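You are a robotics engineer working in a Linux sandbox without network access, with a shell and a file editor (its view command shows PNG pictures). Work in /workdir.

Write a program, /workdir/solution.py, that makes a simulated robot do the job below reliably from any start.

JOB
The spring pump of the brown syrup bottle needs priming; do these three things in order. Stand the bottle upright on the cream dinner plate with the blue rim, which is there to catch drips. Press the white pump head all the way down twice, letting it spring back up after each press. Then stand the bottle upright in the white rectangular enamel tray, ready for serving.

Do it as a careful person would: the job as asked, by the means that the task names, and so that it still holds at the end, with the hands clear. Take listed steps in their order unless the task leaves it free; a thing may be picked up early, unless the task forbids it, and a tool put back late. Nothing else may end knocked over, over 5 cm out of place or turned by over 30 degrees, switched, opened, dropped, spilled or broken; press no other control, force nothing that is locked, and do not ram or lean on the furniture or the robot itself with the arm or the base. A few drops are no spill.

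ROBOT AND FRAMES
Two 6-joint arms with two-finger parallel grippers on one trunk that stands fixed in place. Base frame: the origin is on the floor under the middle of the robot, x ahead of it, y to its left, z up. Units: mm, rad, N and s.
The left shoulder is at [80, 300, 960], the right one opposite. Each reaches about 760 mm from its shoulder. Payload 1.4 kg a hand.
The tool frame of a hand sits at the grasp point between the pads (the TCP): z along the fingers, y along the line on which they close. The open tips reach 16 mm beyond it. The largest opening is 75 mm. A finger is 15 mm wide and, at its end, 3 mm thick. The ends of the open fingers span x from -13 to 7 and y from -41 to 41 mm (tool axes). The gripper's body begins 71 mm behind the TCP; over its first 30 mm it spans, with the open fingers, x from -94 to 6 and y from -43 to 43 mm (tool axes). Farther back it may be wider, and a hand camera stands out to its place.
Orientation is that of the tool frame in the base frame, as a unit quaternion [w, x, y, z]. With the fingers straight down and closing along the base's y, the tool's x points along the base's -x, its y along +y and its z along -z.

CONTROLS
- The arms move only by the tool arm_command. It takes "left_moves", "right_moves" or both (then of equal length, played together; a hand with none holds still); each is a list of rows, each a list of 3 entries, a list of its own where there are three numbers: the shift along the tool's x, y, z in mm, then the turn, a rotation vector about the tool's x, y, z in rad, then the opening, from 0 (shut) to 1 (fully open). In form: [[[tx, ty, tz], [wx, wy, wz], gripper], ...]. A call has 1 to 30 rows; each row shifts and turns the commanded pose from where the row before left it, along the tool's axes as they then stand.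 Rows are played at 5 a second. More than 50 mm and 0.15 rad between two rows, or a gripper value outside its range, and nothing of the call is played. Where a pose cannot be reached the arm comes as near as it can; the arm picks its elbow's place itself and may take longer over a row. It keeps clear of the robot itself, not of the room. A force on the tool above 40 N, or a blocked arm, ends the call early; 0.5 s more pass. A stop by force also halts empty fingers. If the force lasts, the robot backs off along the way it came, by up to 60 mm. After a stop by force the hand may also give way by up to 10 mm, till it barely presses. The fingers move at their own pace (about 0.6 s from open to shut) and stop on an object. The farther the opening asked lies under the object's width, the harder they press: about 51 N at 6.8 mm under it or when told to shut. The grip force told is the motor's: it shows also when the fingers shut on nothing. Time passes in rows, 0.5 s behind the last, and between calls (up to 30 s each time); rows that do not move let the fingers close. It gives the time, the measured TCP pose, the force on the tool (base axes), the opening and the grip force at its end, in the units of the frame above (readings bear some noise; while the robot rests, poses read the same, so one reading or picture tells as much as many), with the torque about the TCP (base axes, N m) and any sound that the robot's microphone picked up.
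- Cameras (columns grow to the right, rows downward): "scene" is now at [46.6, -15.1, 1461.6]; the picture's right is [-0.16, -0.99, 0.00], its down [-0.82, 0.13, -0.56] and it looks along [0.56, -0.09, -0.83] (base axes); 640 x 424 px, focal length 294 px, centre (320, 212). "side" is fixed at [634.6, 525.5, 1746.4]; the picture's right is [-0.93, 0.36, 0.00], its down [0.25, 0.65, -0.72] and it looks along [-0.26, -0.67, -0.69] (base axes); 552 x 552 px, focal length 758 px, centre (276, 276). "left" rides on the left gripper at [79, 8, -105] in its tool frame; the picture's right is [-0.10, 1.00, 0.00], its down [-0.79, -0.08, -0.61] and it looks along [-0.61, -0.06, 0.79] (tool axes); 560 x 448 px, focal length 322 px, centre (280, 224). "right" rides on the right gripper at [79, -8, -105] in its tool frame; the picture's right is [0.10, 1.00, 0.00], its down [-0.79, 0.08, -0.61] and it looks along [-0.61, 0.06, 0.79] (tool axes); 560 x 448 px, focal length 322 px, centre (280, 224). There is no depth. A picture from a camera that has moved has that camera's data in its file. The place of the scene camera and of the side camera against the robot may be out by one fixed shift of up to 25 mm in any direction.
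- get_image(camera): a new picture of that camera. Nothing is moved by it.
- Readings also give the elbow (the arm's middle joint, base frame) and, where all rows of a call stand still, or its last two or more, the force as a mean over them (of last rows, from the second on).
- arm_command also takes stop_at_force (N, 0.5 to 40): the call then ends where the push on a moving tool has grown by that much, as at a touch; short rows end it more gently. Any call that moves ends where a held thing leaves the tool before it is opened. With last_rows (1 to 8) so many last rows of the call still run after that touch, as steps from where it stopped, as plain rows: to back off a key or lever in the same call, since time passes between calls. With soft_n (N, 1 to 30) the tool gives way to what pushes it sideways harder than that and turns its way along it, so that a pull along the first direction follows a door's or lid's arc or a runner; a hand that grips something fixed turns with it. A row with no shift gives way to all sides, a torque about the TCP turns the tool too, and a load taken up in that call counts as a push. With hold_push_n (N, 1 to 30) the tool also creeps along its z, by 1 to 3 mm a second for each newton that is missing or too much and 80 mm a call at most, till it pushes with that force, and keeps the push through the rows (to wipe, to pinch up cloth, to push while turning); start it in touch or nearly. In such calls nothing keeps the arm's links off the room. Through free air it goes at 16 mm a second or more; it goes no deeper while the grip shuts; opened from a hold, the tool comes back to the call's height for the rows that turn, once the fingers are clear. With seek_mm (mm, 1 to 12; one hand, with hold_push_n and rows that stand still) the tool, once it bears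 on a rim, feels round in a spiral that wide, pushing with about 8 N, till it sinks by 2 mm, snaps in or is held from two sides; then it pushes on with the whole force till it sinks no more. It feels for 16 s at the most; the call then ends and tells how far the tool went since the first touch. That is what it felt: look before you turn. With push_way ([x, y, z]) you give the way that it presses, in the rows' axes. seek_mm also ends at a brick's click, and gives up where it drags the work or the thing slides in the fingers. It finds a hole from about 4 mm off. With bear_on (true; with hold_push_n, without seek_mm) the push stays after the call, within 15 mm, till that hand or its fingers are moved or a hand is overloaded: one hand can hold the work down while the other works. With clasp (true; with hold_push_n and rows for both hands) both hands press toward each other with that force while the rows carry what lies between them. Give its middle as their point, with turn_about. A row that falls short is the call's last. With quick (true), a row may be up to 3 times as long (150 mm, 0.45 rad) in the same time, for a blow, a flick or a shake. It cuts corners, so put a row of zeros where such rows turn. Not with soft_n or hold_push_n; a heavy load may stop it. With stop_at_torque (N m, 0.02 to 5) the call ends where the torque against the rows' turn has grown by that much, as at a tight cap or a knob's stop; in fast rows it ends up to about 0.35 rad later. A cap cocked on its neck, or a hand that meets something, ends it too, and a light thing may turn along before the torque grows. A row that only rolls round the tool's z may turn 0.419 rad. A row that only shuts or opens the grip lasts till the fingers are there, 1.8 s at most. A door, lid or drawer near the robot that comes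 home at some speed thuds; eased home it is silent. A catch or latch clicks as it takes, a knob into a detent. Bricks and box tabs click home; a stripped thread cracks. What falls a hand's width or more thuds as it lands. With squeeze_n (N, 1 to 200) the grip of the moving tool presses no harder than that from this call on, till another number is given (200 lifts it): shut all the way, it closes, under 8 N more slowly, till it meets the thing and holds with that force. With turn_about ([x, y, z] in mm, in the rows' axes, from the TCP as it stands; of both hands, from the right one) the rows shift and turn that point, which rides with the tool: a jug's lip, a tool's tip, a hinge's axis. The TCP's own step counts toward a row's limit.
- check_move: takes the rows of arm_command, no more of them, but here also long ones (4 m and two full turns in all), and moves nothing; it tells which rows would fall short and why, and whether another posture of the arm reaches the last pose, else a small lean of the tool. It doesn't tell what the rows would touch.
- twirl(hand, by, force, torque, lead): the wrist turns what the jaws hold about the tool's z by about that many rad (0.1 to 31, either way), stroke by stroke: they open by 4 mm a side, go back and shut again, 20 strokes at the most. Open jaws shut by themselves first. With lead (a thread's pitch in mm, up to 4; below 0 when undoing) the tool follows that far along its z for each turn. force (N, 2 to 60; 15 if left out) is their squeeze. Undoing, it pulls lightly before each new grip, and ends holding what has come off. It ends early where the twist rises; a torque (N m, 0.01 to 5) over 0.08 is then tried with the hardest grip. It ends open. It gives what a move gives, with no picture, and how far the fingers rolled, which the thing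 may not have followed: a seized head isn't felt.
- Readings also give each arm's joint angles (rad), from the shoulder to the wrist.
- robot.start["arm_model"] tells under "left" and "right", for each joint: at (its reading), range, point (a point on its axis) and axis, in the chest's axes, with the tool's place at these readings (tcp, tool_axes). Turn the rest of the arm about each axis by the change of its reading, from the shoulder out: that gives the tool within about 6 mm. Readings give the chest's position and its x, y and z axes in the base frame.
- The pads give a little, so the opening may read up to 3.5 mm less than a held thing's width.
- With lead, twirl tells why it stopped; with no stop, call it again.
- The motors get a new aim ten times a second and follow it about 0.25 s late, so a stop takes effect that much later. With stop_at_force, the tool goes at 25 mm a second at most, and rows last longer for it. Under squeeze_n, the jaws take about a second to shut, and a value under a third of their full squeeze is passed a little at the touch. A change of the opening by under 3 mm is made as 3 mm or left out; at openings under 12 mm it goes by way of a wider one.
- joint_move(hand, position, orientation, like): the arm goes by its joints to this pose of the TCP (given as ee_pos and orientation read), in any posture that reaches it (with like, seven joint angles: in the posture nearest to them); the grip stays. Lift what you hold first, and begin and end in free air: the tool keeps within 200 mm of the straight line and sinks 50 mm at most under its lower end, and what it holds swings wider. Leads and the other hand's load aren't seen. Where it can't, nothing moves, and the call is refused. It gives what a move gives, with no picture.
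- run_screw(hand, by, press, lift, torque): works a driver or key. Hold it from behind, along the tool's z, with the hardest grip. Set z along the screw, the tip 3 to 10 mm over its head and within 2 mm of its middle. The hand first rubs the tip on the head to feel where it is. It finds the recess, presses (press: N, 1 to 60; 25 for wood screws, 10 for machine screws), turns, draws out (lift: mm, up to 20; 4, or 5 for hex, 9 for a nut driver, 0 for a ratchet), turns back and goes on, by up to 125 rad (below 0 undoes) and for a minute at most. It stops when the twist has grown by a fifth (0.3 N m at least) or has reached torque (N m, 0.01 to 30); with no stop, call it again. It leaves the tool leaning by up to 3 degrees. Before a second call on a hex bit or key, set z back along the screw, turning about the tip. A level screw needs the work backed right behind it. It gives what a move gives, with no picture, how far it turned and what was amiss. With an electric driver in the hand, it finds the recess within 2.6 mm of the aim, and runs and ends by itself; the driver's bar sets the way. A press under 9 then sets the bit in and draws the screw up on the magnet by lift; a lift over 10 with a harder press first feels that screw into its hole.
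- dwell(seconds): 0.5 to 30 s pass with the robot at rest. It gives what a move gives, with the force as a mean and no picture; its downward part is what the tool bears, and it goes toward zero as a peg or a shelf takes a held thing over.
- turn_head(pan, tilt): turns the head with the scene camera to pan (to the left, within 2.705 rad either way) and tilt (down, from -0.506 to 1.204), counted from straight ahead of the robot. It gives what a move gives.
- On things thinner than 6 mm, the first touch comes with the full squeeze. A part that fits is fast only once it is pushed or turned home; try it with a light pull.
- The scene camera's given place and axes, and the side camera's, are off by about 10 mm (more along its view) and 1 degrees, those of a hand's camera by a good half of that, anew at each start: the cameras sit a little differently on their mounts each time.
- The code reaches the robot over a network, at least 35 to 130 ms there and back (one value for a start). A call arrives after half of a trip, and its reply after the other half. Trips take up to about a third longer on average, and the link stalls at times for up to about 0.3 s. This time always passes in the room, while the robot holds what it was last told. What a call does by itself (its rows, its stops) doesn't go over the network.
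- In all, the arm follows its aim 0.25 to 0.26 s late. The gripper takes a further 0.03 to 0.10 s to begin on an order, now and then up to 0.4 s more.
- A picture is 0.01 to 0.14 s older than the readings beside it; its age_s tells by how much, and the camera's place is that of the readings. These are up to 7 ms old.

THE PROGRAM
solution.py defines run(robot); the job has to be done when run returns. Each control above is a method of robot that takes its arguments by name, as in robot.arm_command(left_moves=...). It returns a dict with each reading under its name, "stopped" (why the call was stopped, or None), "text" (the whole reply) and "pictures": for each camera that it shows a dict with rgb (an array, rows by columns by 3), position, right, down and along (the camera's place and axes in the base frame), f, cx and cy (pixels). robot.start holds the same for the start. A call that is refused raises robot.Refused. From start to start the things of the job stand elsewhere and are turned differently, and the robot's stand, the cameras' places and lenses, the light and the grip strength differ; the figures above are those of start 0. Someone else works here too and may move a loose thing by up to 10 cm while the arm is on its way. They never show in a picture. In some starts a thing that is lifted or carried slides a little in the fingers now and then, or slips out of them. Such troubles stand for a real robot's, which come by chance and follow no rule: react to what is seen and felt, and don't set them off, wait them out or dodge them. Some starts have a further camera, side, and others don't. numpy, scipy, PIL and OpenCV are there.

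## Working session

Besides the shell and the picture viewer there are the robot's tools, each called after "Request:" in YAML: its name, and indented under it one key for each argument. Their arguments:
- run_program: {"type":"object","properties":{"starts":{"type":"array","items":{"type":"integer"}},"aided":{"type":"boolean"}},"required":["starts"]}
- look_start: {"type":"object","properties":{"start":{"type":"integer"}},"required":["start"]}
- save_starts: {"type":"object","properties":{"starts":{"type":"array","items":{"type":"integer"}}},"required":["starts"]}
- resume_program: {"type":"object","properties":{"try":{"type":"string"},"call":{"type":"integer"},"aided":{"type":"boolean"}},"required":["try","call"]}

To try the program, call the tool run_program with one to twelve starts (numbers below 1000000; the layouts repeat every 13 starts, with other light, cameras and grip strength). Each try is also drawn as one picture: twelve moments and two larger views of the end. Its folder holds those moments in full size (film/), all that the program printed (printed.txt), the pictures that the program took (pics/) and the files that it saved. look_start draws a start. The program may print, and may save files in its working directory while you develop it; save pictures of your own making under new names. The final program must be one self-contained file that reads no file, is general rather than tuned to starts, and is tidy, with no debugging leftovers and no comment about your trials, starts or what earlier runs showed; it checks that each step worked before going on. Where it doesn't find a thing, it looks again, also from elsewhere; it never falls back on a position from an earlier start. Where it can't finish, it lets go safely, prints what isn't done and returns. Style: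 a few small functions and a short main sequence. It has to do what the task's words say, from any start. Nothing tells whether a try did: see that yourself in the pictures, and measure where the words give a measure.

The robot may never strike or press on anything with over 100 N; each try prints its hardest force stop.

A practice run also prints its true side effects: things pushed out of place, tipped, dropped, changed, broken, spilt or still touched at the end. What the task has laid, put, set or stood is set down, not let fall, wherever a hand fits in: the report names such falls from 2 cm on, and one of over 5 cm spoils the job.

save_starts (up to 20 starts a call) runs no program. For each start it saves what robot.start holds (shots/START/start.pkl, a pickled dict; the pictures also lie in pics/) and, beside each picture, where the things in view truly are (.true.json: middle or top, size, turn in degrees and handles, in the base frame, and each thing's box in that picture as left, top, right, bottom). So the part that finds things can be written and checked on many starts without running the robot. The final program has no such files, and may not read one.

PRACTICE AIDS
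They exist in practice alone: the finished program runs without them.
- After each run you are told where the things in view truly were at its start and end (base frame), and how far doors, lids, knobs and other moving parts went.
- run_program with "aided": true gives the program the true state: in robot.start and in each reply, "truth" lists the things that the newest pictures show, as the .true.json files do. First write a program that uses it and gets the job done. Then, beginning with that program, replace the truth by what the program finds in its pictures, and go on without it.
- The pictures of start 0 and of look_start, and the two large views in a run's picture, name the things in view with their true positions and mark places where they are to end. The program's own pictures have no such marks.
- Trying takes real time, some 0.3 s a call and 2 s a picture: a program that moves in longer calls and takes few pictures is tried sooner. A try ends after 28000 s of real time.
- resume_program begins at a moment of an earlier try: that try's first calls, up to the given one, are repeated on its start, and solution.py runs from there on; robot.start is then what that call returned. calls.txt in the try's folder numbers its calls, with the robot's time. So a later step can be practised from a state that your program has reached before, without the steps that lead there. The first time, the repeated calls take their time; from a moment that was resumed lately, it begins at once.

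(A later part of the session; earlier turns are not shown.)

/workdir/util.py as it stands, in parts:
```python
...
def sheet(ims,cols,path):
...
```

```bash
cd /workdir && ls && cat arm.py dev.py exp1.py
```

```text
arm.py
base.py
dev.py
exp1.py
fitfing.py
fitprof.py
kin.py
lst.py
mounts.pkl
pics
runs
shots
solution.py
start0
t_bottle.py
t_mount.py
util.py
vis.py


SIDE = {"left": 1.0, "right": -1.0}
WRIST = np.array([-44.0, 0.0, -166.3])


class Trouble(Exception):
    """The job cannot go on."""


def wrap(angle):
    return (angle + np.pi) % (2 * np.pi) - np.pi


def bearing(v):
    return np.arctan2(v[1], v[0])


def tool_axes(az, pitch):
    """Fingers along the azimuth az, pitch below level, closing in the level."""
    return Rot.from_euler("ZY", [az, np.pi / 2 + pitch]).as_matrix()


def arm_base(hand):
    return np.array([60.0, 300.0 * SIDE[hand], 960.0])


def to_polar(hand, p, axes):
    """A pose as the wrist's bearing, distance and height and the three wrist angles."""
    w = p + axes @ WRIST - arm_base(hand)
    tilt, yaw, roll = (Rot.from_euler("z", -bearing(w)) * Rot.from_matrix(axes)).as_euler("YXZ")
    return np.array([bearing(w), np.hypot(w[0], w[1]), w[2], tilt % (2 * np.pi), yaw, roll])


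def from_polar(hand, s):
    axes = (Rot.from_euler("z", s[0]) * Rot.from_euler("YXZ", s[3:])).as_matrix()
    return arm_base(hand) + s[1] * heading(s[0]) + s[2] * UP - axes @ WRIST, axes


def strain(hand, p, axes):
    """How near a pose is to the arm's limits: 0 when easy, 1 at a limit."""
    _, far, high, tilt, yaw, _ = to_polar(hand, p, axes)
    upper, fore = 264.0, 252.2
    r, z = far - 20 - 74 * np.sin(tilt), high - 74 * np.cos(tilt)
    span = np.hypot(r, z)
    bend = np.arccos(np.clip((span ** 2 - upper ** 2 - fore ** 2) / (2 * upper * fore), -1, 1))
    shoulder = np.arctan2(r, z) - np.arctan2(fore * np.sin(bend), upper + fore * np.cos(bend))
    wrist = tilt - shoulder - bend - 0.24
    return max(0, (span - 420) / 93, (bend - 2.4) / 0.4, (abs(yaw) - 0.6) / 0.9, (abs(wrist) - 1.1) / 0.4,
               (-shoulder - 0.7) / 0.5)


class Arm:
    """One arm with its commanded pose, its last readings and what its camera has taught about its errors."""

    def __init__(self, robot, hand):
        self.robot, self.hand, self.reply = robot, hand, robot.start
        self.p, self.axes = self.measured()
        self.opening, self.droop, self.twist = 1.0, 0.0, 0.0
        view = View(robot.start["pictures"][hand])
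        self.told_mount = self.axes.T @ (view.place - self.p), self.axes.T @ view.axes
        self.mount, self.open_pictures = None, [robot.start["pictures"][hand]]

    def read(self, name):
        return np.array(self.reply[f"{self.hand}_{name}"], float)

    def measured(self):
        return self.read("ee_pos"), Rot.from_quat(np.roll(self.read("orientation"), -1)).as_matrix()

    def play(self, path, **options):
        """Go through the poses of path; False if the robot stopped on the way."""
        for first in range(0, len(path), 30):
            rows = []
            for p, axes in path[first:first + 30]:
                turn = Rot.from_matrix(self.axes.T @ axes).as_rotvec()
                rows.append([(self.axes.T @ (p - self.p)).tolist(), turn.tolist(), float(self.opening)])
                self.p, self.axes = p, axes
            self.reply = self.robot.arm_command(**{f"{self.hand}_moves": rows}, **options)
            log_move(self)  # DEV
            if self.reply["stopped"]:
                self.p, self.axes = self.measured()
                return False
        return True

    def shares(self, p, axes, step):
        turn = Rot.from_matrix(self.axes.T @ axes).magnitude()
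        count = int(max(np.linalg.norm(p - self.p), 330 * turn) / step) + 1
        return np.arange(1, count + 1) / count

    def go(self, p, axes=None, step=25, **options):
        """Move in a straight line, step mm a row."""
        axes = self.axes if axes is None else axes
        turn = Rot.from_matrix(self.axes.T @ axes).as_rotvec()
        return self.play([(self.p + (p - self.p) * k, self.axes @ Rot.from_rotvec(turn * k).as_matrix())
                          for k in self.shares(p, axes, step)], **options)

    def swing(self, p, axes):
        """Move round the arm's base, so that the wrist stays between its first and last place."""
        a, b = to_polar(self.hand, self.p, self.axes), to_polar(self.hand, p, axes)
        return self.play([from_polar(self.hand, a + (b - a) * k) for k in self.shares(p, axes, 28)])

    def grip(self, opening, rows=3):
        self.opening = opening
        return self.play([(self.p, self.axes)] * rows)

    def park(self):
        return self.swing(np.array([330.0, 300.0 * SIDE[self.hand], 1310.0]), tool_axes(0, 0.17))

    def aim(self, p, az, pitch):
        """The axes to command at p for the fingers truly to lie at this azimuth and pitch."""
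        axes = tool_axes(az, pitch)
        across = heading(to_polar(self.hand, p, axes)[0] + np.pi / 2)
        return (Rot.from_rotvec(-self.droop * across) * Rot.from_matrix(axes) * Rot.from_euler("z", -self.twist)).as_matrix()

    def error_axes(self):
        """The level parts of the axes about which the hand droops and twists."""
        return np.array([heading(to_polar(self.hand, self.p, self.axes)[0] + np.pi / 2), self.axes[:, 2]])[:, :2].T

    def look(self):
        """A picture of the hand's camera, placed by the readings, and the TCP's place at that moment."""
        picture = self.robot.get_image(camera=self.hand)["pictures"][self.hand]
        view = View(picture)
        axes = view.axes @ self.told_mount[1].T
        p = view.place - axes @ self.told_mount[0]
        if self.read("grip_width") > 74 and len(self.open_pictures) < 6:
            self.open_pictures.append(picture)
            self.mount = find_mount(self.open_pictures, *self.told_mount)
        view.place, view.axes = p + axes @ self.mount[0], axes @ self.mount[1]
        return view, p


import pickle
np.set_printoptions(precision=1, suppress=True, linewidth=200)
LOG = open("log.txt", "w")
SHOTS = []
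def log(*a):
    print(*a, file=LOG, flush=True)
def log_move(s):
    m, M = s.measured()
    log(' ', s.hand[0], 't', s.reply['clock'], 'cmd', s.p, 'err', m - s.p, 'rot', np.degrees(Rot.from_matrix(M @ s.axes.T).as_rotvec()), 'F', s.read('force'), 'w', s.read('grip_width'), s.read('grip_force'), s.reply['stopped'] or '', [l for l in s.reply['text'].split('\n') if 'sound' in l or 'hear' in l or 'short' in l] or '')
    if 'truth' in s.reply:
        T = things(s.reply)
        if B in T: log('      true', T[B]['centre'], 'tilt', T[B]['tilt'], 'yaw', T[B]['yaw'], 'pump', T.get('syrup pump', {}).get('now'))
B = 'cocoa syrup bottle'
def things(r): return {t['name']: t for t in r['truth']}


def sight(arm, grip, wide):
    view, p = arm.look()
    lean = -arm.error_axes() @ [arm.droop, arm.twist]
    turn = Rot.from_euler("z", bearing(arm.axes[:, 2])).as_matrix()
    offsets = grid(np.arange(-wide, wide + 1, 6.0), np.arange(-wide, wide + 1, 3.5), np.arange(-45, 46, 3.0))
    foot, score = search_bottle(view, grip - GRIP * UP + offsets @ turn.T, 90)
    x, support = fit_bottle(view, foot + GRIP * UP, lean)
    offset = lean_of(x).T @ (x[:3] - p)
    log('sight', turn.T @ offset, 'score %.2f sup %.2f mount %.2f' % (score, support, arm.mount[2]), 'lean', np.degrees(np.linalg.solve(arm.error_axes(), -x[3:])))
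    return offset, x, p

def servo(arm, grip, az, pitch, want, rounds, tol, wide=40, learn=False):
    for k in range(rounds):
        offset, x, p = sight(arm, grip, wide)
        grip = p + offset
        if learn and k == 0: arm.droop, arm.twist = np.linalg.solve(arm.error_axes(), -x[3:])
        err = offset + want
        if np.linalg.norm(err) < tol: break
        arm.go(arm.p + err, arm.aim(arm.p + err, az, pitch), step=15)
    return grip

def run(robot):
    T = things(robot.start)
    arms = {h: Arm(robot, h) for h in SIDE}
    for a in arms.values():
        a.park(); a.look()
    robot.turn_head(pan=0, tilt=0.85)
    a = arms['right']
    grip = np.array(T[B]['centre'][:2] + [COUNTER + GRIP]); spout = np.radians(T[B]['yaw'] - 90)
    az = bearing(grip - arm_base(a.hand)); rel = wrap(spout - az)
    az += np.sign(rel) * max(0, abs(rel) - np.radians(90)); pitch = np.radians(12); u = heading(az)
    p = grip - 160 * u + 15 * UP
    a.swing(p + 70 * UP, a.aim(p, az, pitch)); a.go(p)
    grip = servo(a, grip, az, pitch, -60 * u + 4 * UP, 1, 3, 100, True)
    grip = servo(a, grip, az, pitch, -35 * u + 2 * UP, 2, 3, 40, True)
    grip = servo(a, grip, az, pitch, 2 * u, 5, 2.5)
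    a.grip(0); sight(a, grip, 20); robot.get_image(camera='side')
    p0, R0 = a.measured()
    a.go(a.p + 50 * UP, step=10); sight(a, a.measured()[0], 20); robot.get_image(camera='side')
    plate = np.array(T['dirty plate']['centre'][:2] + [0.]) - np.array(T[B]['centre'][:2] + [0.]) + p0 + 8 * UP
    az = bearing(plate - arm_base(a.hand)); u = heading(az)
    p = plate + 45 * UP + a.p - a.measured()[0]
    a.go(p, a.aim(p, az, pitch), step=15)
    robot.get_image(camera='scene'); robot.get_image(camera='side'); sight(a, a.measured()[0], 20)
    for k in range(9):
        a.go(a.p - 10 * UP, step=5)
    robot.get_image(camera='scene'); sight(a, a.measured()[0], 20)
    a.grip(0.6); a.grip(1); sight(a, a.measured()[0], 20)
    grip = a.measured()[0]
    a.go(a.p - 90 * u + 15 * UP, step=15)
    pitch = np.radians(35)
    p = grip - 70 * u + 70 * UP
    a.go(p, a.aim(p, az, pitch)); a.grip(0)
    tip = tool_axes(az, pitch) @ [6, 0, 16]
    grip = servo(a, grip, az, pitch, (HEAD_TOP - GRIP + 8) * UP - tip, 5, 2.5)
    robot.get_image(camera='side')
    for k in range(14):
        if not a.go(a.p - 5 * UP, step=5): break
        if k % 3 == 2: a.look()
    a.look(); robot.get_image(camera='side')
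    a.go(a.p + 80 * UP, step=10); a.look()
```

```bash
cd /workdir && cat vis.py util.py
```

```text
import cv2
import numpy as np
from scipy.optimize import least_squares
from scipy.spatial.transform import Rotation as Rot

UP = np.array([0.0, 0.0, 1.0])
COUNTER = 900.0


def unit(v):
    return v / np.linalg.norm(v, axis=-1, keepdims=True)


def heading(az):
    return np.stack([np.cos(az), np.sin(az), 0 * az], -1)


def grid(*ranges):
    return np.stack(np.meshgrid(*ranges, indexing="ij"), -1).reshape(-1, len(ranges))


def ramp(v, lo, hi):
    return np.clip((v - lo) / (hi - lo), 0, 1).astype(np.float32)


def blur(img, sigma):
    return cv2.GaussianBlur(img.astype(np.float32), (0, 0), sigma)


class View:
    """A picture with the place of its camera."""

    def __init__(self, pic):
        self.rgb = np.asarray(pic["rgb"], np.float32)
        self.place = np.array(pic["position"], float)
        self.axes = np.array([pic["right"], pic["down"], pic["along"]], float).T
        self.f, self.centre = pic["f"], np.array([pic["cx"] - 0.5, pic["cy"] - 0.5])

    def pixels(self, points):
        d = (points - self.place) @ self.axes
        return self.centre + self.f * d[..., :2] / np.maximum(d[..., 2:], 1.0)


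def sample(img, px):
    """Values of img at the pixels px; NaN outside of the picture."""
    flat = px.reshape(-1, 2).astype(np.float32)
    padded = np.resize(flat, (len(flat) // 1024 + 1, 1024, 2))
    out = cv2.remap(img, padded, None, cv2.INTER_LINEAR, borderValue=(np.nan,) * 4)
    return out.reshape(-1, *img.shape[2:])[:len(flat)].reshape(*px.shape[:-1], *img.shape[2:])


def edge_profiles(tone, strokes, reach):
    """Edge strength at each whole-pixel offset across short strokes (strokes x points x 2)."""
    along = unit(np.gradient(strokes, axis=1) + 1e-9)
    across = along[..., ::-1] * [1, -1]
    offsets = np.arange(-reach - 1, reach + 2)
    values = sample(tone, strokes[:, :, None] + across[:, :, None] * offsets[:, None])
    step = values[:, :, 2:] - values[:, :, :-2]
    strength = np.linalg.norm(step.mean(1), axis=-1) - 0.5 * np.linalg.norm(step.std(1), axis=-1)
    return np.maximum(strength, 0), across


def fit_outline(tone, outline, x, spread, prior=None, reaches=(8, 4)):
    """Shift the parameters x until the strokes of outline(x) lie on edges; also gives the share that does."""
    rng = np.random.default_rng(0)
    x, spread = np.array(x, float), np.array(spread, float)
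    prior = prior or (lambda xs: 0)
    cov = np.diag(spread ** 2)
    for reach in reaches:
        strokes = outline(x)
        strength, across = edge_profiles(tone, strokes, reach)
        seen = np.isfinite(strength).any(1)
        gain = np.nan_to_num(strength / (strength + 0.12))
        gain -= np.where(np.isfinite(strength), 0, -gain.mean(1, keepdims=True))
        slope = np.array([((outline(x + d) - strokes) * across).sum(-1).mean(1) * 100
                          for d in np.diag(spread / 100)]) / spread[:, None]
        mean, rows = np.zeros(len(x)), np.arange(len(strokes))
        for _ in range(9):
            tries = rng.multivariate_normal(mean, cov, 2500)
            at = np.clip(tries @ slope + reach, 0, 2 * reach - 1e-6)
            low = at.astype(int)
            fits = gain[rows, low] * (low + 1 - at) + gain[rows, low + 1] * (at - low)
            best = np.argsort(fits.sum(1) - prior(x + tries))[-60:]
            mean, cov = tries[best].mean(0), 1.5 * np.cov(tries[best].T)
        x, cov = x + mean, np.diag((spread / 4) ** 2)
    return x, fits[best[-1]][seen].mean() if seen.any() else 0.0


def tone_of(rgb):
    return blur(np.log(rgb + 25), 0.6)


def polyline(corners, pieces, points=7):
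    """Strokes along straight lines between corners, pieces[i] of them on line i."""
    corners = np.asarray(corners, float)
    return np.concatenate([a + (b - a) * ((np.arange(n)[:, None] + np.linspace(0.08, 0.92, points)) / n)[..., None]
                           for a, b, n in zip(corners, corners[1:], pieces)])


FINGER_OUTLINE = [(-38, 37.5, -29.6), (-5.7, 37.5, 16.6), (6, 37.5, 16), (6, 39.6, 17), (6, 44.5, -10.5), (6, 54, -34)]


def find_mount(pictures, place, axes):
    """The hand camera's place in the tool frame, from the open fingers, which all its pictures share."""
    view = View(pictures[0])
    view.place, view.axes = place, axes
    tone = np.mean([tone_of(View(p).rgb) for p in pictures], 0)
    half = polyline(FINGER_OUTLINE, (4, 1, 0, 3, 2))
    fingers = np.concatenate([half, half * [1, -1, 1]])

    def outline(x):
        return view.pixels((fingers - place - x[:3]) @ Rot.from_rotvec(x[3:]).as_matrix() + place)

    shifts = grid(*[np.arange(-18, 18.1, 1.2)] * 3)
    strokes = outline(np.zeros(6))
    across = unit(np.gradient(strokes, axis=1))[:, ::3, ::-1] * [1, -1] * np.repeat([1, -1], len(half))[:, None, None]
    px = view.pixels(fingers[:, ::3] - shifts[:, None, None])
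    grey = blur(tone.mean(2), 1.0)
    rise = np.nan_to_num(sample(grey, px + 2 * across) - sample(grey, px - 2 * across)).mean(2)
    best = shifts[np.clip(rise, -0.1, 0.3).sum(1).argmax()]
    x, support = fit_outline(tone, outline, [*best, 0, 0, 0], [1, 1, 1, 0.006, 0.006, 0.006],
                             lambda xs: 0.1 * ((xs[:, 3:] / 0.01) ** 2).sum(1), (5, 3))
    return place + x[:3], Rot.from_rotvec(x[3:]).as_matrix() @ axes, support


BODY, NECK, COLLAR, HEAD, STEM = 40.0, 15.8, 18.0, 15.6, 4.9
SHOULDER, NECK_FOOT, COLLAR_FOOT, COLLAR_TOP, HEAD_FOOT, HEAD_TOP = 111.6, 135.9, 141.0, 154.0, 177.6, 188.7
GRIP = 148.0


def brownness(rgb):
    soft = blur(rgb, 0.8) + 4
    red = np.log(soft[..., 0] / soft[..., 1])
    return ramp(red, -0.15, 0.32) * ramp(red, 1.2, 0.65) * ramp(soft.mean(2), 95, 55)


def paleness(rgb, white):
    soft = blur(rgb, 0.8) + 4
    return ramp(np.log(soft.max(2) / soft.min(2)), 0.3, 0.15) * ramp(soft.mean(2), 0.6 * white, white)


def on_bottle(view, feet, marks):
    """Pixels of marks (radius, angle from the side facing the camera, height) on bottles standing at feet."""
    az = np.arctan2(view.place[1] - feet[:, 1], view.place[0] - feet[:, 0])
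    return view.pixels(feet[:, None] + marks[:, :1] * heading(az[:, None] + marks[:, 1]) + marks[:, 2:] * UP)


def mean_seen(values, missing):
    """Mean over the last axis, with a neutral value for what is not in view."""
    return np.where(np.isnan(values), missing, values).mean(-1)


def search_bottle(view, feet, white):
    """Of the given places for the bottle's foot, the one that looks most like it, and how much."""
    brown, pale = brownness(view.rgb), paleness(view.rgb, white)
    grey = blur(np.log(view.rgb.mean(2) + 25), 1.0)
    turns, sides = np.linspace(-1.2, 1.2, 5), [-1.45, 1.45]
    body = grid([BODY - 2], turns, [8, 35, 60, 85])
    shoulder = np.concatenate([grid([r], turns, [z]) for r, z in ((38, 101), (36, 112), (28, 121), (19, 130))])
    cap = np.concatenate([grid([COLLAR - 1], turns, [144, 151]), grid([HEAD - 1], turns[::2], [183]), [[STEM, 0, 168]]])
    flank = np.concatenate([grid([BODY], sides, [20, 50, 75, 100]), grid([31], sides, [121]), grid([22], sides, [130])])
    rim = np.concatenate([grid([r], sides, [z]) for r, z in ((COLLAR, 147), (STEM, 162), (STEM, 169), (HEAD, 183))])
    seam = grid([COLLAR], turns[1:4], [COLLAR_FOOT])
    out, up = np.array([3, 0, 0]), np.array([0, 0, 3])

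    def score(part):
        def at(img, marks):
            return sample(img, on_bottle(view, part, marks))
        colours = (0.6 * mean_seen(at(brown, body), 0.5) + mean_seen(at(brown, shoulder), 0.3)
                   - mean_seen(at(brown, flank + 2 * out), 0.4) + mean_seen(at(pale - brown, cap), 0))
        edges = (mean_seen(ramp(abs(at(grey, flank + out) - at(grey, flank - out)), 0, 0.5), 0.3)
                 + mean_seen(ramp(abs(at(grey, rim + out) - at(grey, rim - out)), 0, 0.3), 0)
                 + 0.6 * mean_seen(ramp(at(grey, seam + up) - at(grey, seam - up), 0, 0.6), 0))
        return colours + 0.7 * edges

    scores = np.concatenate([score(part) for part in np.array_split(feet, len(feet) // 8000 + 1)])
    return feet[scores.argmax()], scores.max()


def bottle_strokes(eye, sunk):
    """The bottle's edges in its own frame as seen from eye, with the pump head sunk by so much."""
    far, az = np.hypot(eye[0], eye[1]), np.arctan2(eye[1], eye[0])

    def flanks(low, high, pieces):
        r, z = np.moveaxis(polyline([low, high], [pieces]), -1, 0)
        turn = np.arccos(np.clip((r + (low[0] - high[0]) / (high[1] - low[1]) * (z - eye[2])) / far, -0.9, 0.9))
        return [r[..., None] * heading(az + side * turn) + z[..., None] * UP for side in (-1, 1)]

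    def arc(r, z, middle, half, pieces):
        return [r * heading(az + polyline([[middle - half], [middle + half]], [pieces])[..., 0]) + z * UP]

    bottle = (flanks((BODY, 10), (BODY, 106), 5) + flanks((35, 116.6), (17, 134.7), 2)
              + flanks((COLLAR, COLLAR_FOOT), (COLLAR, COLLAR_TOP), 1)
              + arc(COLLAR, COLLAR_FOOT, 0, 1.0, 3) + arc(COLLAR, COLLAR_TOP, 0, 1.3, 4))
    pump = (flanks((HEAD, HEAD_FOOT - sunk), (HEAD, HEAD_TOP - sunk), 1)
            + arc(HEAD, HEAD_TOP - sunk, 0, 1.2, 3) + arc(HEAD, HEAD_FOOT - sunk, np.pi, 1.2, 3))
    return np.concatenate(bottle + pump)


def lean_of(x):
    return Rot.from_rotvec([x[3], x[4], 0]).as_matrix()


def fit_bottle(view, grip, lean=(0, 0), slack=0.07):
    """The middle of the collar and the bottle's lean (x, y, z, about x, about y), and how well they fit."""
    def outline(x):
        turn = lean_of(x)
        foot = x[:3] - GRIP * turn[:, 2]
        return view.pixels(foot + bottle_strokes(turn.T @ (view.place - foot), 0) @ turn.T)

    tone, lean = tone_of(view.rgb), np.array(lean, float)
    fits = [fit_outline(tone, outline, [*(view.place + (grip - view.place) * k), *lean], [5, 5, 4, 0.04, 0.04],
                        lambda xs: 0.2 * (((xs[:, 3:] - lean) / slack) ** 2).sum(1), (12, 7, 4))
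            for k in (0.74, 0.81, 0.87, 0.93, 1.0, 1.08)]
    return max(fits, key=lambda fit: fit[1])
import pickle,json,glob,numpy as np,cv2
from PIL import Image
def start(i): return pickle.load(open(f'/workdir/shots/{i}/start.pkl','rb'))
def truth(i):
    T={}
    for f in glob.glob(f'/workdir/shots/{i}/pics/*.true.json'):
        for t in json.load(open(f))['things']: T[t['name']]=t
    return T
def loadpic(path):
    p=json.load(open(path.replace('.png','.json')))
    for k in ('position','right','down','along'): p[k]=np.array(p[k],float)
    p['rgb']=np.array(Image.open(path).convert('RGB'))
    return p
def proj(p,P):
    d=np.asarray(P,float)-p['position']
    z=d@p['along']
    return np.stack([p['cx']+p['f']*(d@p['right'])/z,p['cy']+p['f']*(d@p['down'])/z],-1)
def ray(p,u,v):
    return p['along']+p['right']*(u-p['cx'])/p['f']+p['down']*(v-p['cy'])/p['f']
def sheet(ims,cols,path):
    h=max(i.shape[0] for i in ims); w=max(i.shape[1] for i in ims)
    rows=(len(ims)+cols-1)//cols
    W=np.zeros((rows*h,cols*w,3),np.uint8)
    for k,i in enumerate(ims):
        if i.ndim==2: i=np.dstack([i]*3)
        W[(k//cols)*h:(k//cols)*h+i.shape[0],(k%cols)*w:(k%cols)*w+i.shape[1]]=i
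    Image.fromarray(W).save(path)
```

```bash
cd /workdir && cat runs/005_start2/log.txt | cut -c1-230 | sed -n 1,140p; ls runs/005_start2/pics | grep png | tr '\n' ' '
```

```text
  l t 4.0 cmd [ 330.  300. 1310.] err [-0.4  0.6 -3.4] rot [ 0.1  0.6 -0.2] F [-0.3 -2.  -3.2] w 75.0 0.1  
      true [501.0, 35.0, 977.0] tilt 0 yaw 20.0 pump -0.0
  r t 8.3 cmd [ 330. -300. 1310.] err [-0.7  0.1 -4.5] rot [0.1 0.6 0.1] F [-0.8 -0.3 -5.5] w 75.0 0.1  
      true [501.0, 35.0, 977.0] tilt 0 yaw 20.0 pump -0.0
  r t 12.8 cmd [ 350.6  -19.7 1133. ] err [-1.4 -2.5  5.4] rot [ 0.2 -0.2  0.3] F [ 1.3 -1.5  3.1] w 75.0 0.1  
      true [501.0, 35.0, 977.0] tilt 0 yaw 20.0 pump -0.0
  r t 14.0 cmd [ 350.6  -19.7 1063. ] err [-0.2  0.5  4. ] rot [ 0.3 -0.3  0.2] F [-0.4 -0.3  3.8] w 75.0 0.0  
      true [501.0, 35.0, 977.0] tilt 0 yaw 20.0 pump -0.0
sight [160.8  -0.9 -20.2] score 3.20 sup 0.73 mount 0.73 lean [ 3.7 -2.1]
  r t 17.0 cmd [ 445.7   13.9 1046.8] err [-2.1 -1.1 -1.3] rot [-0.8  0.3  0.1] F [-4.  -3.8 -1.3] w 75.0 0.0  
      true [501.0, 35.0, 977.0] tilt 0 yaw 20.0 pump -0.0
sight [67.1  1.3  4.4] score 2.91 sup 0.62 mount 0.73 lean [ 6.1 -2.8]
  r t 18.9 cmd [ 475.3   26.5 1053.2] err [-2.  -1.3 -0.9] rot [-0.6  0.2  0. ] F [-1.1 -1.1 -0.3] w 75.0 0.1  
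      true [501.0, 35.0, 977.0] tilt 0 yaw 20.0 pump -0.0
sight [32.  -0.2 -0.3] score 2.73 sup 0.64 mount 0.70 lean [ 4.8 -3.3]
  r t 20.4 cmd [ 472.4   25.5 1054.8] err [ 0.5  0.1 -2.2] rot [-0.7  0.2  0. ] F [ 1.2  0.1 -0.4] w 75.0 0.1  
      true [501.0, 35.0, 977.0] tilt 0 yaw 20.0 pump -0.0
sight [32.6 -0.2 -0. ] score 2.70 sup 0.63 mount 0.68 lean [ 4.6 -3.3]
  r t 22.5 cmd [ 505.    37.4 1054.8] err [-2.4 -0.4  3.3] rot [ 0.3 -0.3 -0. ] F [-4.9 -2.7 -1.2] w 75.0 0.1  
      true [501.0, 35.0, 977.0] tilt 0 yaw 20.0 pump -0.0
sight [ 0.6 -1.1 -3.3] score 2.79 sup 0.61 mount 0.68 lean [ 5.2 -4.5]
  r t 23.8 cmd [ 507.8   37.2 1051.5] err [-2.5 -0.1  1.6] rot [-0.1  0.1  0. ] F [-2.8 -2.2  0.4] w 75.0 0.1  
      true [501.0, 35.0, 977.0] tilt 0 yaw 20.0 pump -0.0
sight [-1.3 -0.3  2.2] score 2.61 sup 0.62 mount 0.68 lean [ 4.8 -4.7]
  r t 25.9 cmd [ 507.8   37.2 1051.5] err [-2.1 -0.4  1.3] rot [-0.1  0.2 -0.2] F [-3.7 -3.2 -0.1] w 34.7 56.9  
      true [501.0, 35.0, 977.0] tilt 0 yaw 20.0 pump -0.0
sight [-10.4   1.1  -1.7] score 2.19 sup 0.40 mount 0.68 lean [9.3 0.3]
  r t 28.2 cmd [ 507.8   37.2 1101.5] err [ -2.8  -0.8 -44.4] rot [-4.1  4.7  0.2] F [-2.4 -1.4 -8.4] w 34.7 56.9  
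      true [495.0, 31.0, 980.0] tilt 6 yaw 20.0 pump -0.0
sight [33.4 23.4  0.9] score 2.24 sup 0.34 mount 0.68 lean [ 6.9 -1.5]
  r t 32.7 cmd [ 613.5 -173.4 1150.2] err [-18.9  13.6 -74.3] rot [-0.8 13.4  2.6] F [-5.5  1.5 -8.2] w 35.0 57.1  
      true [567.0, -157.0, 997.0] tilt 18 yaw 25.0 pump -0.0
sight [20.6  6.7  6.8] score 2.81 sup 0.36 mount 0.68 lean [ 4. -4.]
  r t 34.9 cmd [ 613.5 -173.4 1140.2] err [-23.6  13.2 -79.9] rot [-1.2 15.9  2.8] F [-1.3 -0.2 -1.1] w 35.0 57.0 stopped in row 3 (right hand): the arm was blocked; the commanded pose is now the measured one 
      true [564.0, -160.0, 984.0] tilt 18 yaw 25.0 pump -0.0
  r t 36.1 cmd [ 589.9 -160.2 1050.3] err [2.6 1.3 9.6] rot [ 0.4 -1.4  0.1] F [2.1 1.5 2.3] w 34.9 57.1  
      true [565.0, -159.0, 984.0] tilt 19 yaw 25.0 pump -0.0
  r t 37.3 cmd [ 589.9 -160.2 1040.3] err [ 4.6  2.7 19.2] rot [ 1.  -2.8  0.3] F [1.6 0.8 3.7] w 34.9 57.1  
      true [566.0, -158.0, 985.0] tilt 20 yaw 25.0 pump -0.0
  r t 38.5 cmd [ 589.9 -160.2 1030.3] err [ 6.7  3.9 28.7] rot [ 1.6 -4.3  0.4] F [2.2 1.6 3.6] w 34.9 57.1  
      true [567.0, -157.0, 985.0] tilt 21 yaw 25.0 pump -0.0
  r t 39.7 cmd [ 589.9 -160.2 1020.3] err [ 8.3  5.6 37.9] rot [ 2.1 -5.8  0.4] F [-1.1  1.1  4.2] w 34.9 57.5  
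      true [568.0, -156.0, 985.0] tilt 21 yaw 25.0 pump -0.0
  r t 40.8 cmd [ 589.9 -160.2 1010.3] err [ 9.7  6.3 47.3] rot [ 2.5 -7.   0.4] F [-2.1  0.2  5.1] w 34.9 57.6  
      true [569.0, -156.0, 985.0] tilt 22 yaw 25.0 pump -0.0
  r t 42.0 cmd [ 589.9 -160.2 1000.3] err [13.2  7.9 56.4] rot [ 3.3 -8.4  0.6] F [-2.6  0.9  6.4] w 34.9 57.4  
      true [571.0, -155.0, 985.0] tilt 23 yaw 25.0 pump -0.0
  r t 43.2 cmd [ 589.9 -160.2  990.3] err [15.8  9.2 65.8] rot [  3.9 -10.1   0.5] F [-1.3  0.8  7.1] w 34.7 57.0  
      true [573.0, -154.0, 985.0] tilt 24 yaw 25.0 pump -0.0
  r t 44.4 cmd [ 589.9 -160.2  980.3] err [18.2 10.5 74.7] rot [  4.3 -11.6   0.7] F [-1.1  0.6  8.1] w 34.7 57.2  
      true [574.0, -153.0, 985.0] tilt 25 yaw 26.0 pump -0.0
sight [-87.5   8.3 -29.5] score 2.53 sup 0.36 mount 0.68 lean [ 6.5 -2.2]
  r t 46.3 cmd [ 589.9 -160.2  980.3] err [17.7  7.9 57.7] rot [ 2.8 -9.5  0.7] F [1.  1.8 3.9] w 44.7 0.7  
      true [571.0, -157.0, 985.0] tilt 23 yaw 26.0 pump -0.0
  r t 47.7 cmd [ 589.9 -160.2  980.3] err [13.8  5.9 44.8] rot [ 2.  -7.7  0.4] F [-2.5  0.   2.8] w 74.6 0.0  
      true [558.0, -163.0, 983.0] tilt 14 yaw 28.0 pump -0.0
sight [-32.8 -16.5 -23.3] score 1.00 sup 0.20 mount 0.68 lean [ 6.7 -4.3]
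  r t 50.1 cmd [ 502.2 -180.2  995.3] err [16.3  3.3 21.1] rot [ 1.5 -5.6 -0.1] F [8.5 2.8 0.9] w 75.0 1.0  
      true [503.0, -181.0, 977.0] tilt 0 yaw 47.0 pump -0.0
  r t 51.7 cmd [ 535.5 -169.9 1095.1] err [-0.8 -6.1  1.3] rot [ 0.1 -1.  -0.7] F [-4.2 -1.2 -2.8] w 74.6 0.2  
      true [510.0, -183.0, 977.0] tilt 0 yaw 63.0 pump -0.0
  r t 53.3 cmd [ 535.5 -169.9 1095.1] err [ 5.  -6.4 10.2] rot [-0.1 -3.4 -1.1] F [-0.6 -0.5 -1.2] w 0.0 39.1  
      true [520.0, -177.0, 977.0] tilt 0 yaw 85.0 pump -0.0
sight [-26.3   3.8 -52.5] score 2.51 sup 0.39 mount 0.68 lean [ 3.7 -4. ]
  r t 55.0 cmd [ 499.5 -174.3 1105.4] err [ 5.9 -1.5 10.3] rot [ 0.3 -3.6 -0.4] F [5.5 0.5 1.7] w 0.0 39.0  
      true [520.0, -177.0, 977.0] tilt 0 yaw 85.0 pump -0.0
sight [ 15.3  -4.2 -63.1] score 2.64 sup 0.74 mount 0.68 lean [-1.1 -4. ]
  r t 56.2 cmd [ 505.9 -177.1 1105.1] err [ 0.6 -0.6 10.8] rot [ 0.3 -3.6 -0.5] F [-5.6 -1.2 -3.3] w 0.0 39.8  
      true [520.0, -177.0, 977.0] tilt 0 yaw 85.0 pump -0.0
sight [ 15.5  -4.4 -63.7] score 2.60 sup 0.73 mount 0.68 lean [-2.2 -4.3]
  r t 57.5 cmd [ 512.6 -180.  1104.2] err [ 1.  -2.2 10.3] rot [ 0.6 -3.3 -0.6] F [-3.  -0.3 -1.8] w 0.0 39.5  
      true [520.0, -177.0, 977.0] tilt 0 yaw 85.0 pump -0.0
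sight [  9.6   3.2 -62.4] score 2.68 sup 0.72 mount 0.68 lean [-0.7 -2.7]
  r t 58.7 cmd [ 511.8 -176.8 1104.6] err [ 1.5 -3.6  9.9] rot [ 0.5 -3.4 -0.5] F [-4.2 -1.1 -2.5] w 0.0 39.0  
      true [520.0, -177.0, 977.0] tilt 0 yaw 85.0 pump -0.0
sight [  9.4   3.2 -62.4] score 2.65 sup 0.73 mount 0.68 lean [-0.8 -2.8]
  r t 60.1 cmd [ 510.8 -173.8 1105. ] err [ 2.2 -3.2 11.2] rot [ 0.5 -3.5 -0.3] F [-3.7 -1.4 -3.3] w 0.0 39.5  
      true [520.0, -177.0, 977.0] tilt 0 yaw 85.0 pump -0.0
  r t 61.2 cmd [ 510.8 -173.8 1100. ] err [ 2.5 -1.9 16.4] rot [ 0.5 -3.7 -0.3] F [1.4 0.5 2.5] w 0.0 39.3  
      true [520.0, -177.0, 977.0] tilt 0 yaw 85.0 pump -0.0
  r t 62.2 cmd [ 510.8 -173.8 1095. ] err [ 2.2 -2.  13.5] rot [ 0.4 -3.3 -0.2] F [3.3 1.1 3. ] w 0.0 38.7  
      true [520.0, -177.0, 977.0] tilt 0 yaw 85.0 pump -0.0
  r t 63.1 cmd [ 510.8 -173.8 1090. ] err [ 4.  -1.2 16.6] rot [ 0.5 -4.  -0.3] F [ 1.  -0.5  2.5] w 0.0 39.5  
      true [520.0, -177.0, 977.0] tilt 0 yaw 85.0 pump -0.0
  r t 64.2 cmd [ 510.8 -173.8 1085. ] err [ 6.5 -0.6 21.2] rot [ 0.8 -4.8 -0.2] F [ 1.  -0.4  2.9] w 0.0 39.5  
      true [520.0, -177.0, 977.0] tilt 0 yaw 85.0 pump -0.0
  r t 65.2 cmd [ 510.8 -173.8 1080. ] err [ 9.5  0.5 26.1] rot [ 1.1 -6.  -0.3] F [4.1 0.1 3.6] w 0.0 39.6  
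      true [520.0, -177.0, 977.0] tilt 0 yaw 85.0 pump -0.0
  r t 66.2 cmd [ 510.8 -173.8 1075. ] err [11.8  1.  30.6] rot [ 1.3 -6.9 -0.3] F [3.8 0.8 4.2] w 0.0 39.1  
      true [520.0, -177.0, 977.0] tilt 0 yaw 85.0 pump -0.0
  r t 67.3 cmd [ 510.8 -173.8 1070. ] err [13.4  2.  34.8] rot [ 1.6 -7.8 -0.4] F [3.7 0.3 4.5] w 0.0 39.4  
      true [520.0, -177.0, 977.0] tilt 0 yaw 85.0 pump -0.0
  r t 68.2 cmd [ 510.8 -173.8 1065. ] err [14.7  2.  39. ] rot [ 1.8 -8.3 -0.3] F [3.  1.7 5.6] w 0.0 38.7  
      true [520.0, -177.0, 977.0] tilt 0 yaw 85.0 pump -0.0
  r t 69.2 cmd [ 510.8 -173.8 1060. ] err [15.5  2.4 43.4] rot [ 2.  -9.1 -0.4] F [ 2.1 -0.2  6.4] w 0.0 39.1  
      true [520.0, -177.0, 977.0] tilt 0 yaw 85.0 pump -0.0
  r t 70.3 cmd [ 510.8 -173.8 1055. ] err [16.6  3.1 47.6] rot [  2.3 -10.1  -0.3] F [2.  0.3 6.7] w 0.0 38.7  
      true [520.0, -177.0, 977.0] tilt 0 yaw 85.0 pump -0.0
  r t 71.3 cmd [ 510.8 -173.8 1050. ] err [17.8  3.3 52.4] rot [  2.4 -10.8  -0.2] F [ 1.5 -0.3  6.2] w 0.0 39.1  
      true [521.0, -177.0, 977.0] tilt 1 yaw 85.0 pump -0.0
  r t 72.2 cmd [ 510.8 -173.8 1045. ] err [19.2  3.1 57.2] rot [  2.6 -11.5  -0.5] F [1.1 0.4 8. ] w 0.0 38.6  
      true [522.0, -177.0, 978.0] tilt 1 yaw 85.0 pump -0.0
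  r t 73.3 cmd [ 510.8 -173.8 1040. ] err [20.8  3.6 61.9] rot [  2.9 -12.4  -0.5] F [-1.2  0.   6.3] w 0.0 39.1  
      true [522.0, -177.0, 978.0] tilt 1 yaw 85.0 pump -0.0
  r t 74.3 cmd [ 510.8 -173.8 1035. ] err [22.   4.2 67.1] rot [  3.2 -13.3  -0.4] F [1.7 0.1 7.6] w 0.0 39.3  
      true [523.0, -177.0, 978.0] tilt 2 yaw 85.0 pump -0.0
  r t 76.9 cmd [ 510.8 -173.8 1115. ] err [ 0.9 -1.8 11.3] rot [ 0.4 -3.6 -0.4] F [-3.9 -0.5 -3.6] w 0.0 39.1  
      true [520.0, -177.0, 977.0] tilt 0 yaw 85.0 pump -0.0
000_left.png 000_right.png 000_scene.png 000_side.png 002_left.png 005_right.png 010_right.png 012_right.png 014_right.png 017_right.png 019_right.png 021_right.png 024_right.png 025_side.png 027_right.png 028_side.png 031_scene.png 032_side.png 033_right.png 045_scene.png 046_right.png 049_right.png 054_right.png 056_right.png 059_right.png 061_right.png 063_right.png 065_side.png 070_right.png 074_right.png 079_right.png 083_right.png 087_right.png 088_side.png 090_right.png 
```

```bash
cd /workdir && python -c "
from util import *
d='runs/005_start2/pics/'
ims=[np.array(Image.open(d+n+'.png').convert('RGB')) for n in ['024_right','027_right','033_right','025_side','028_side','032_side']]
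sheet(ims,3,'pics/v1.png')
"
```

```text
(no output)
```

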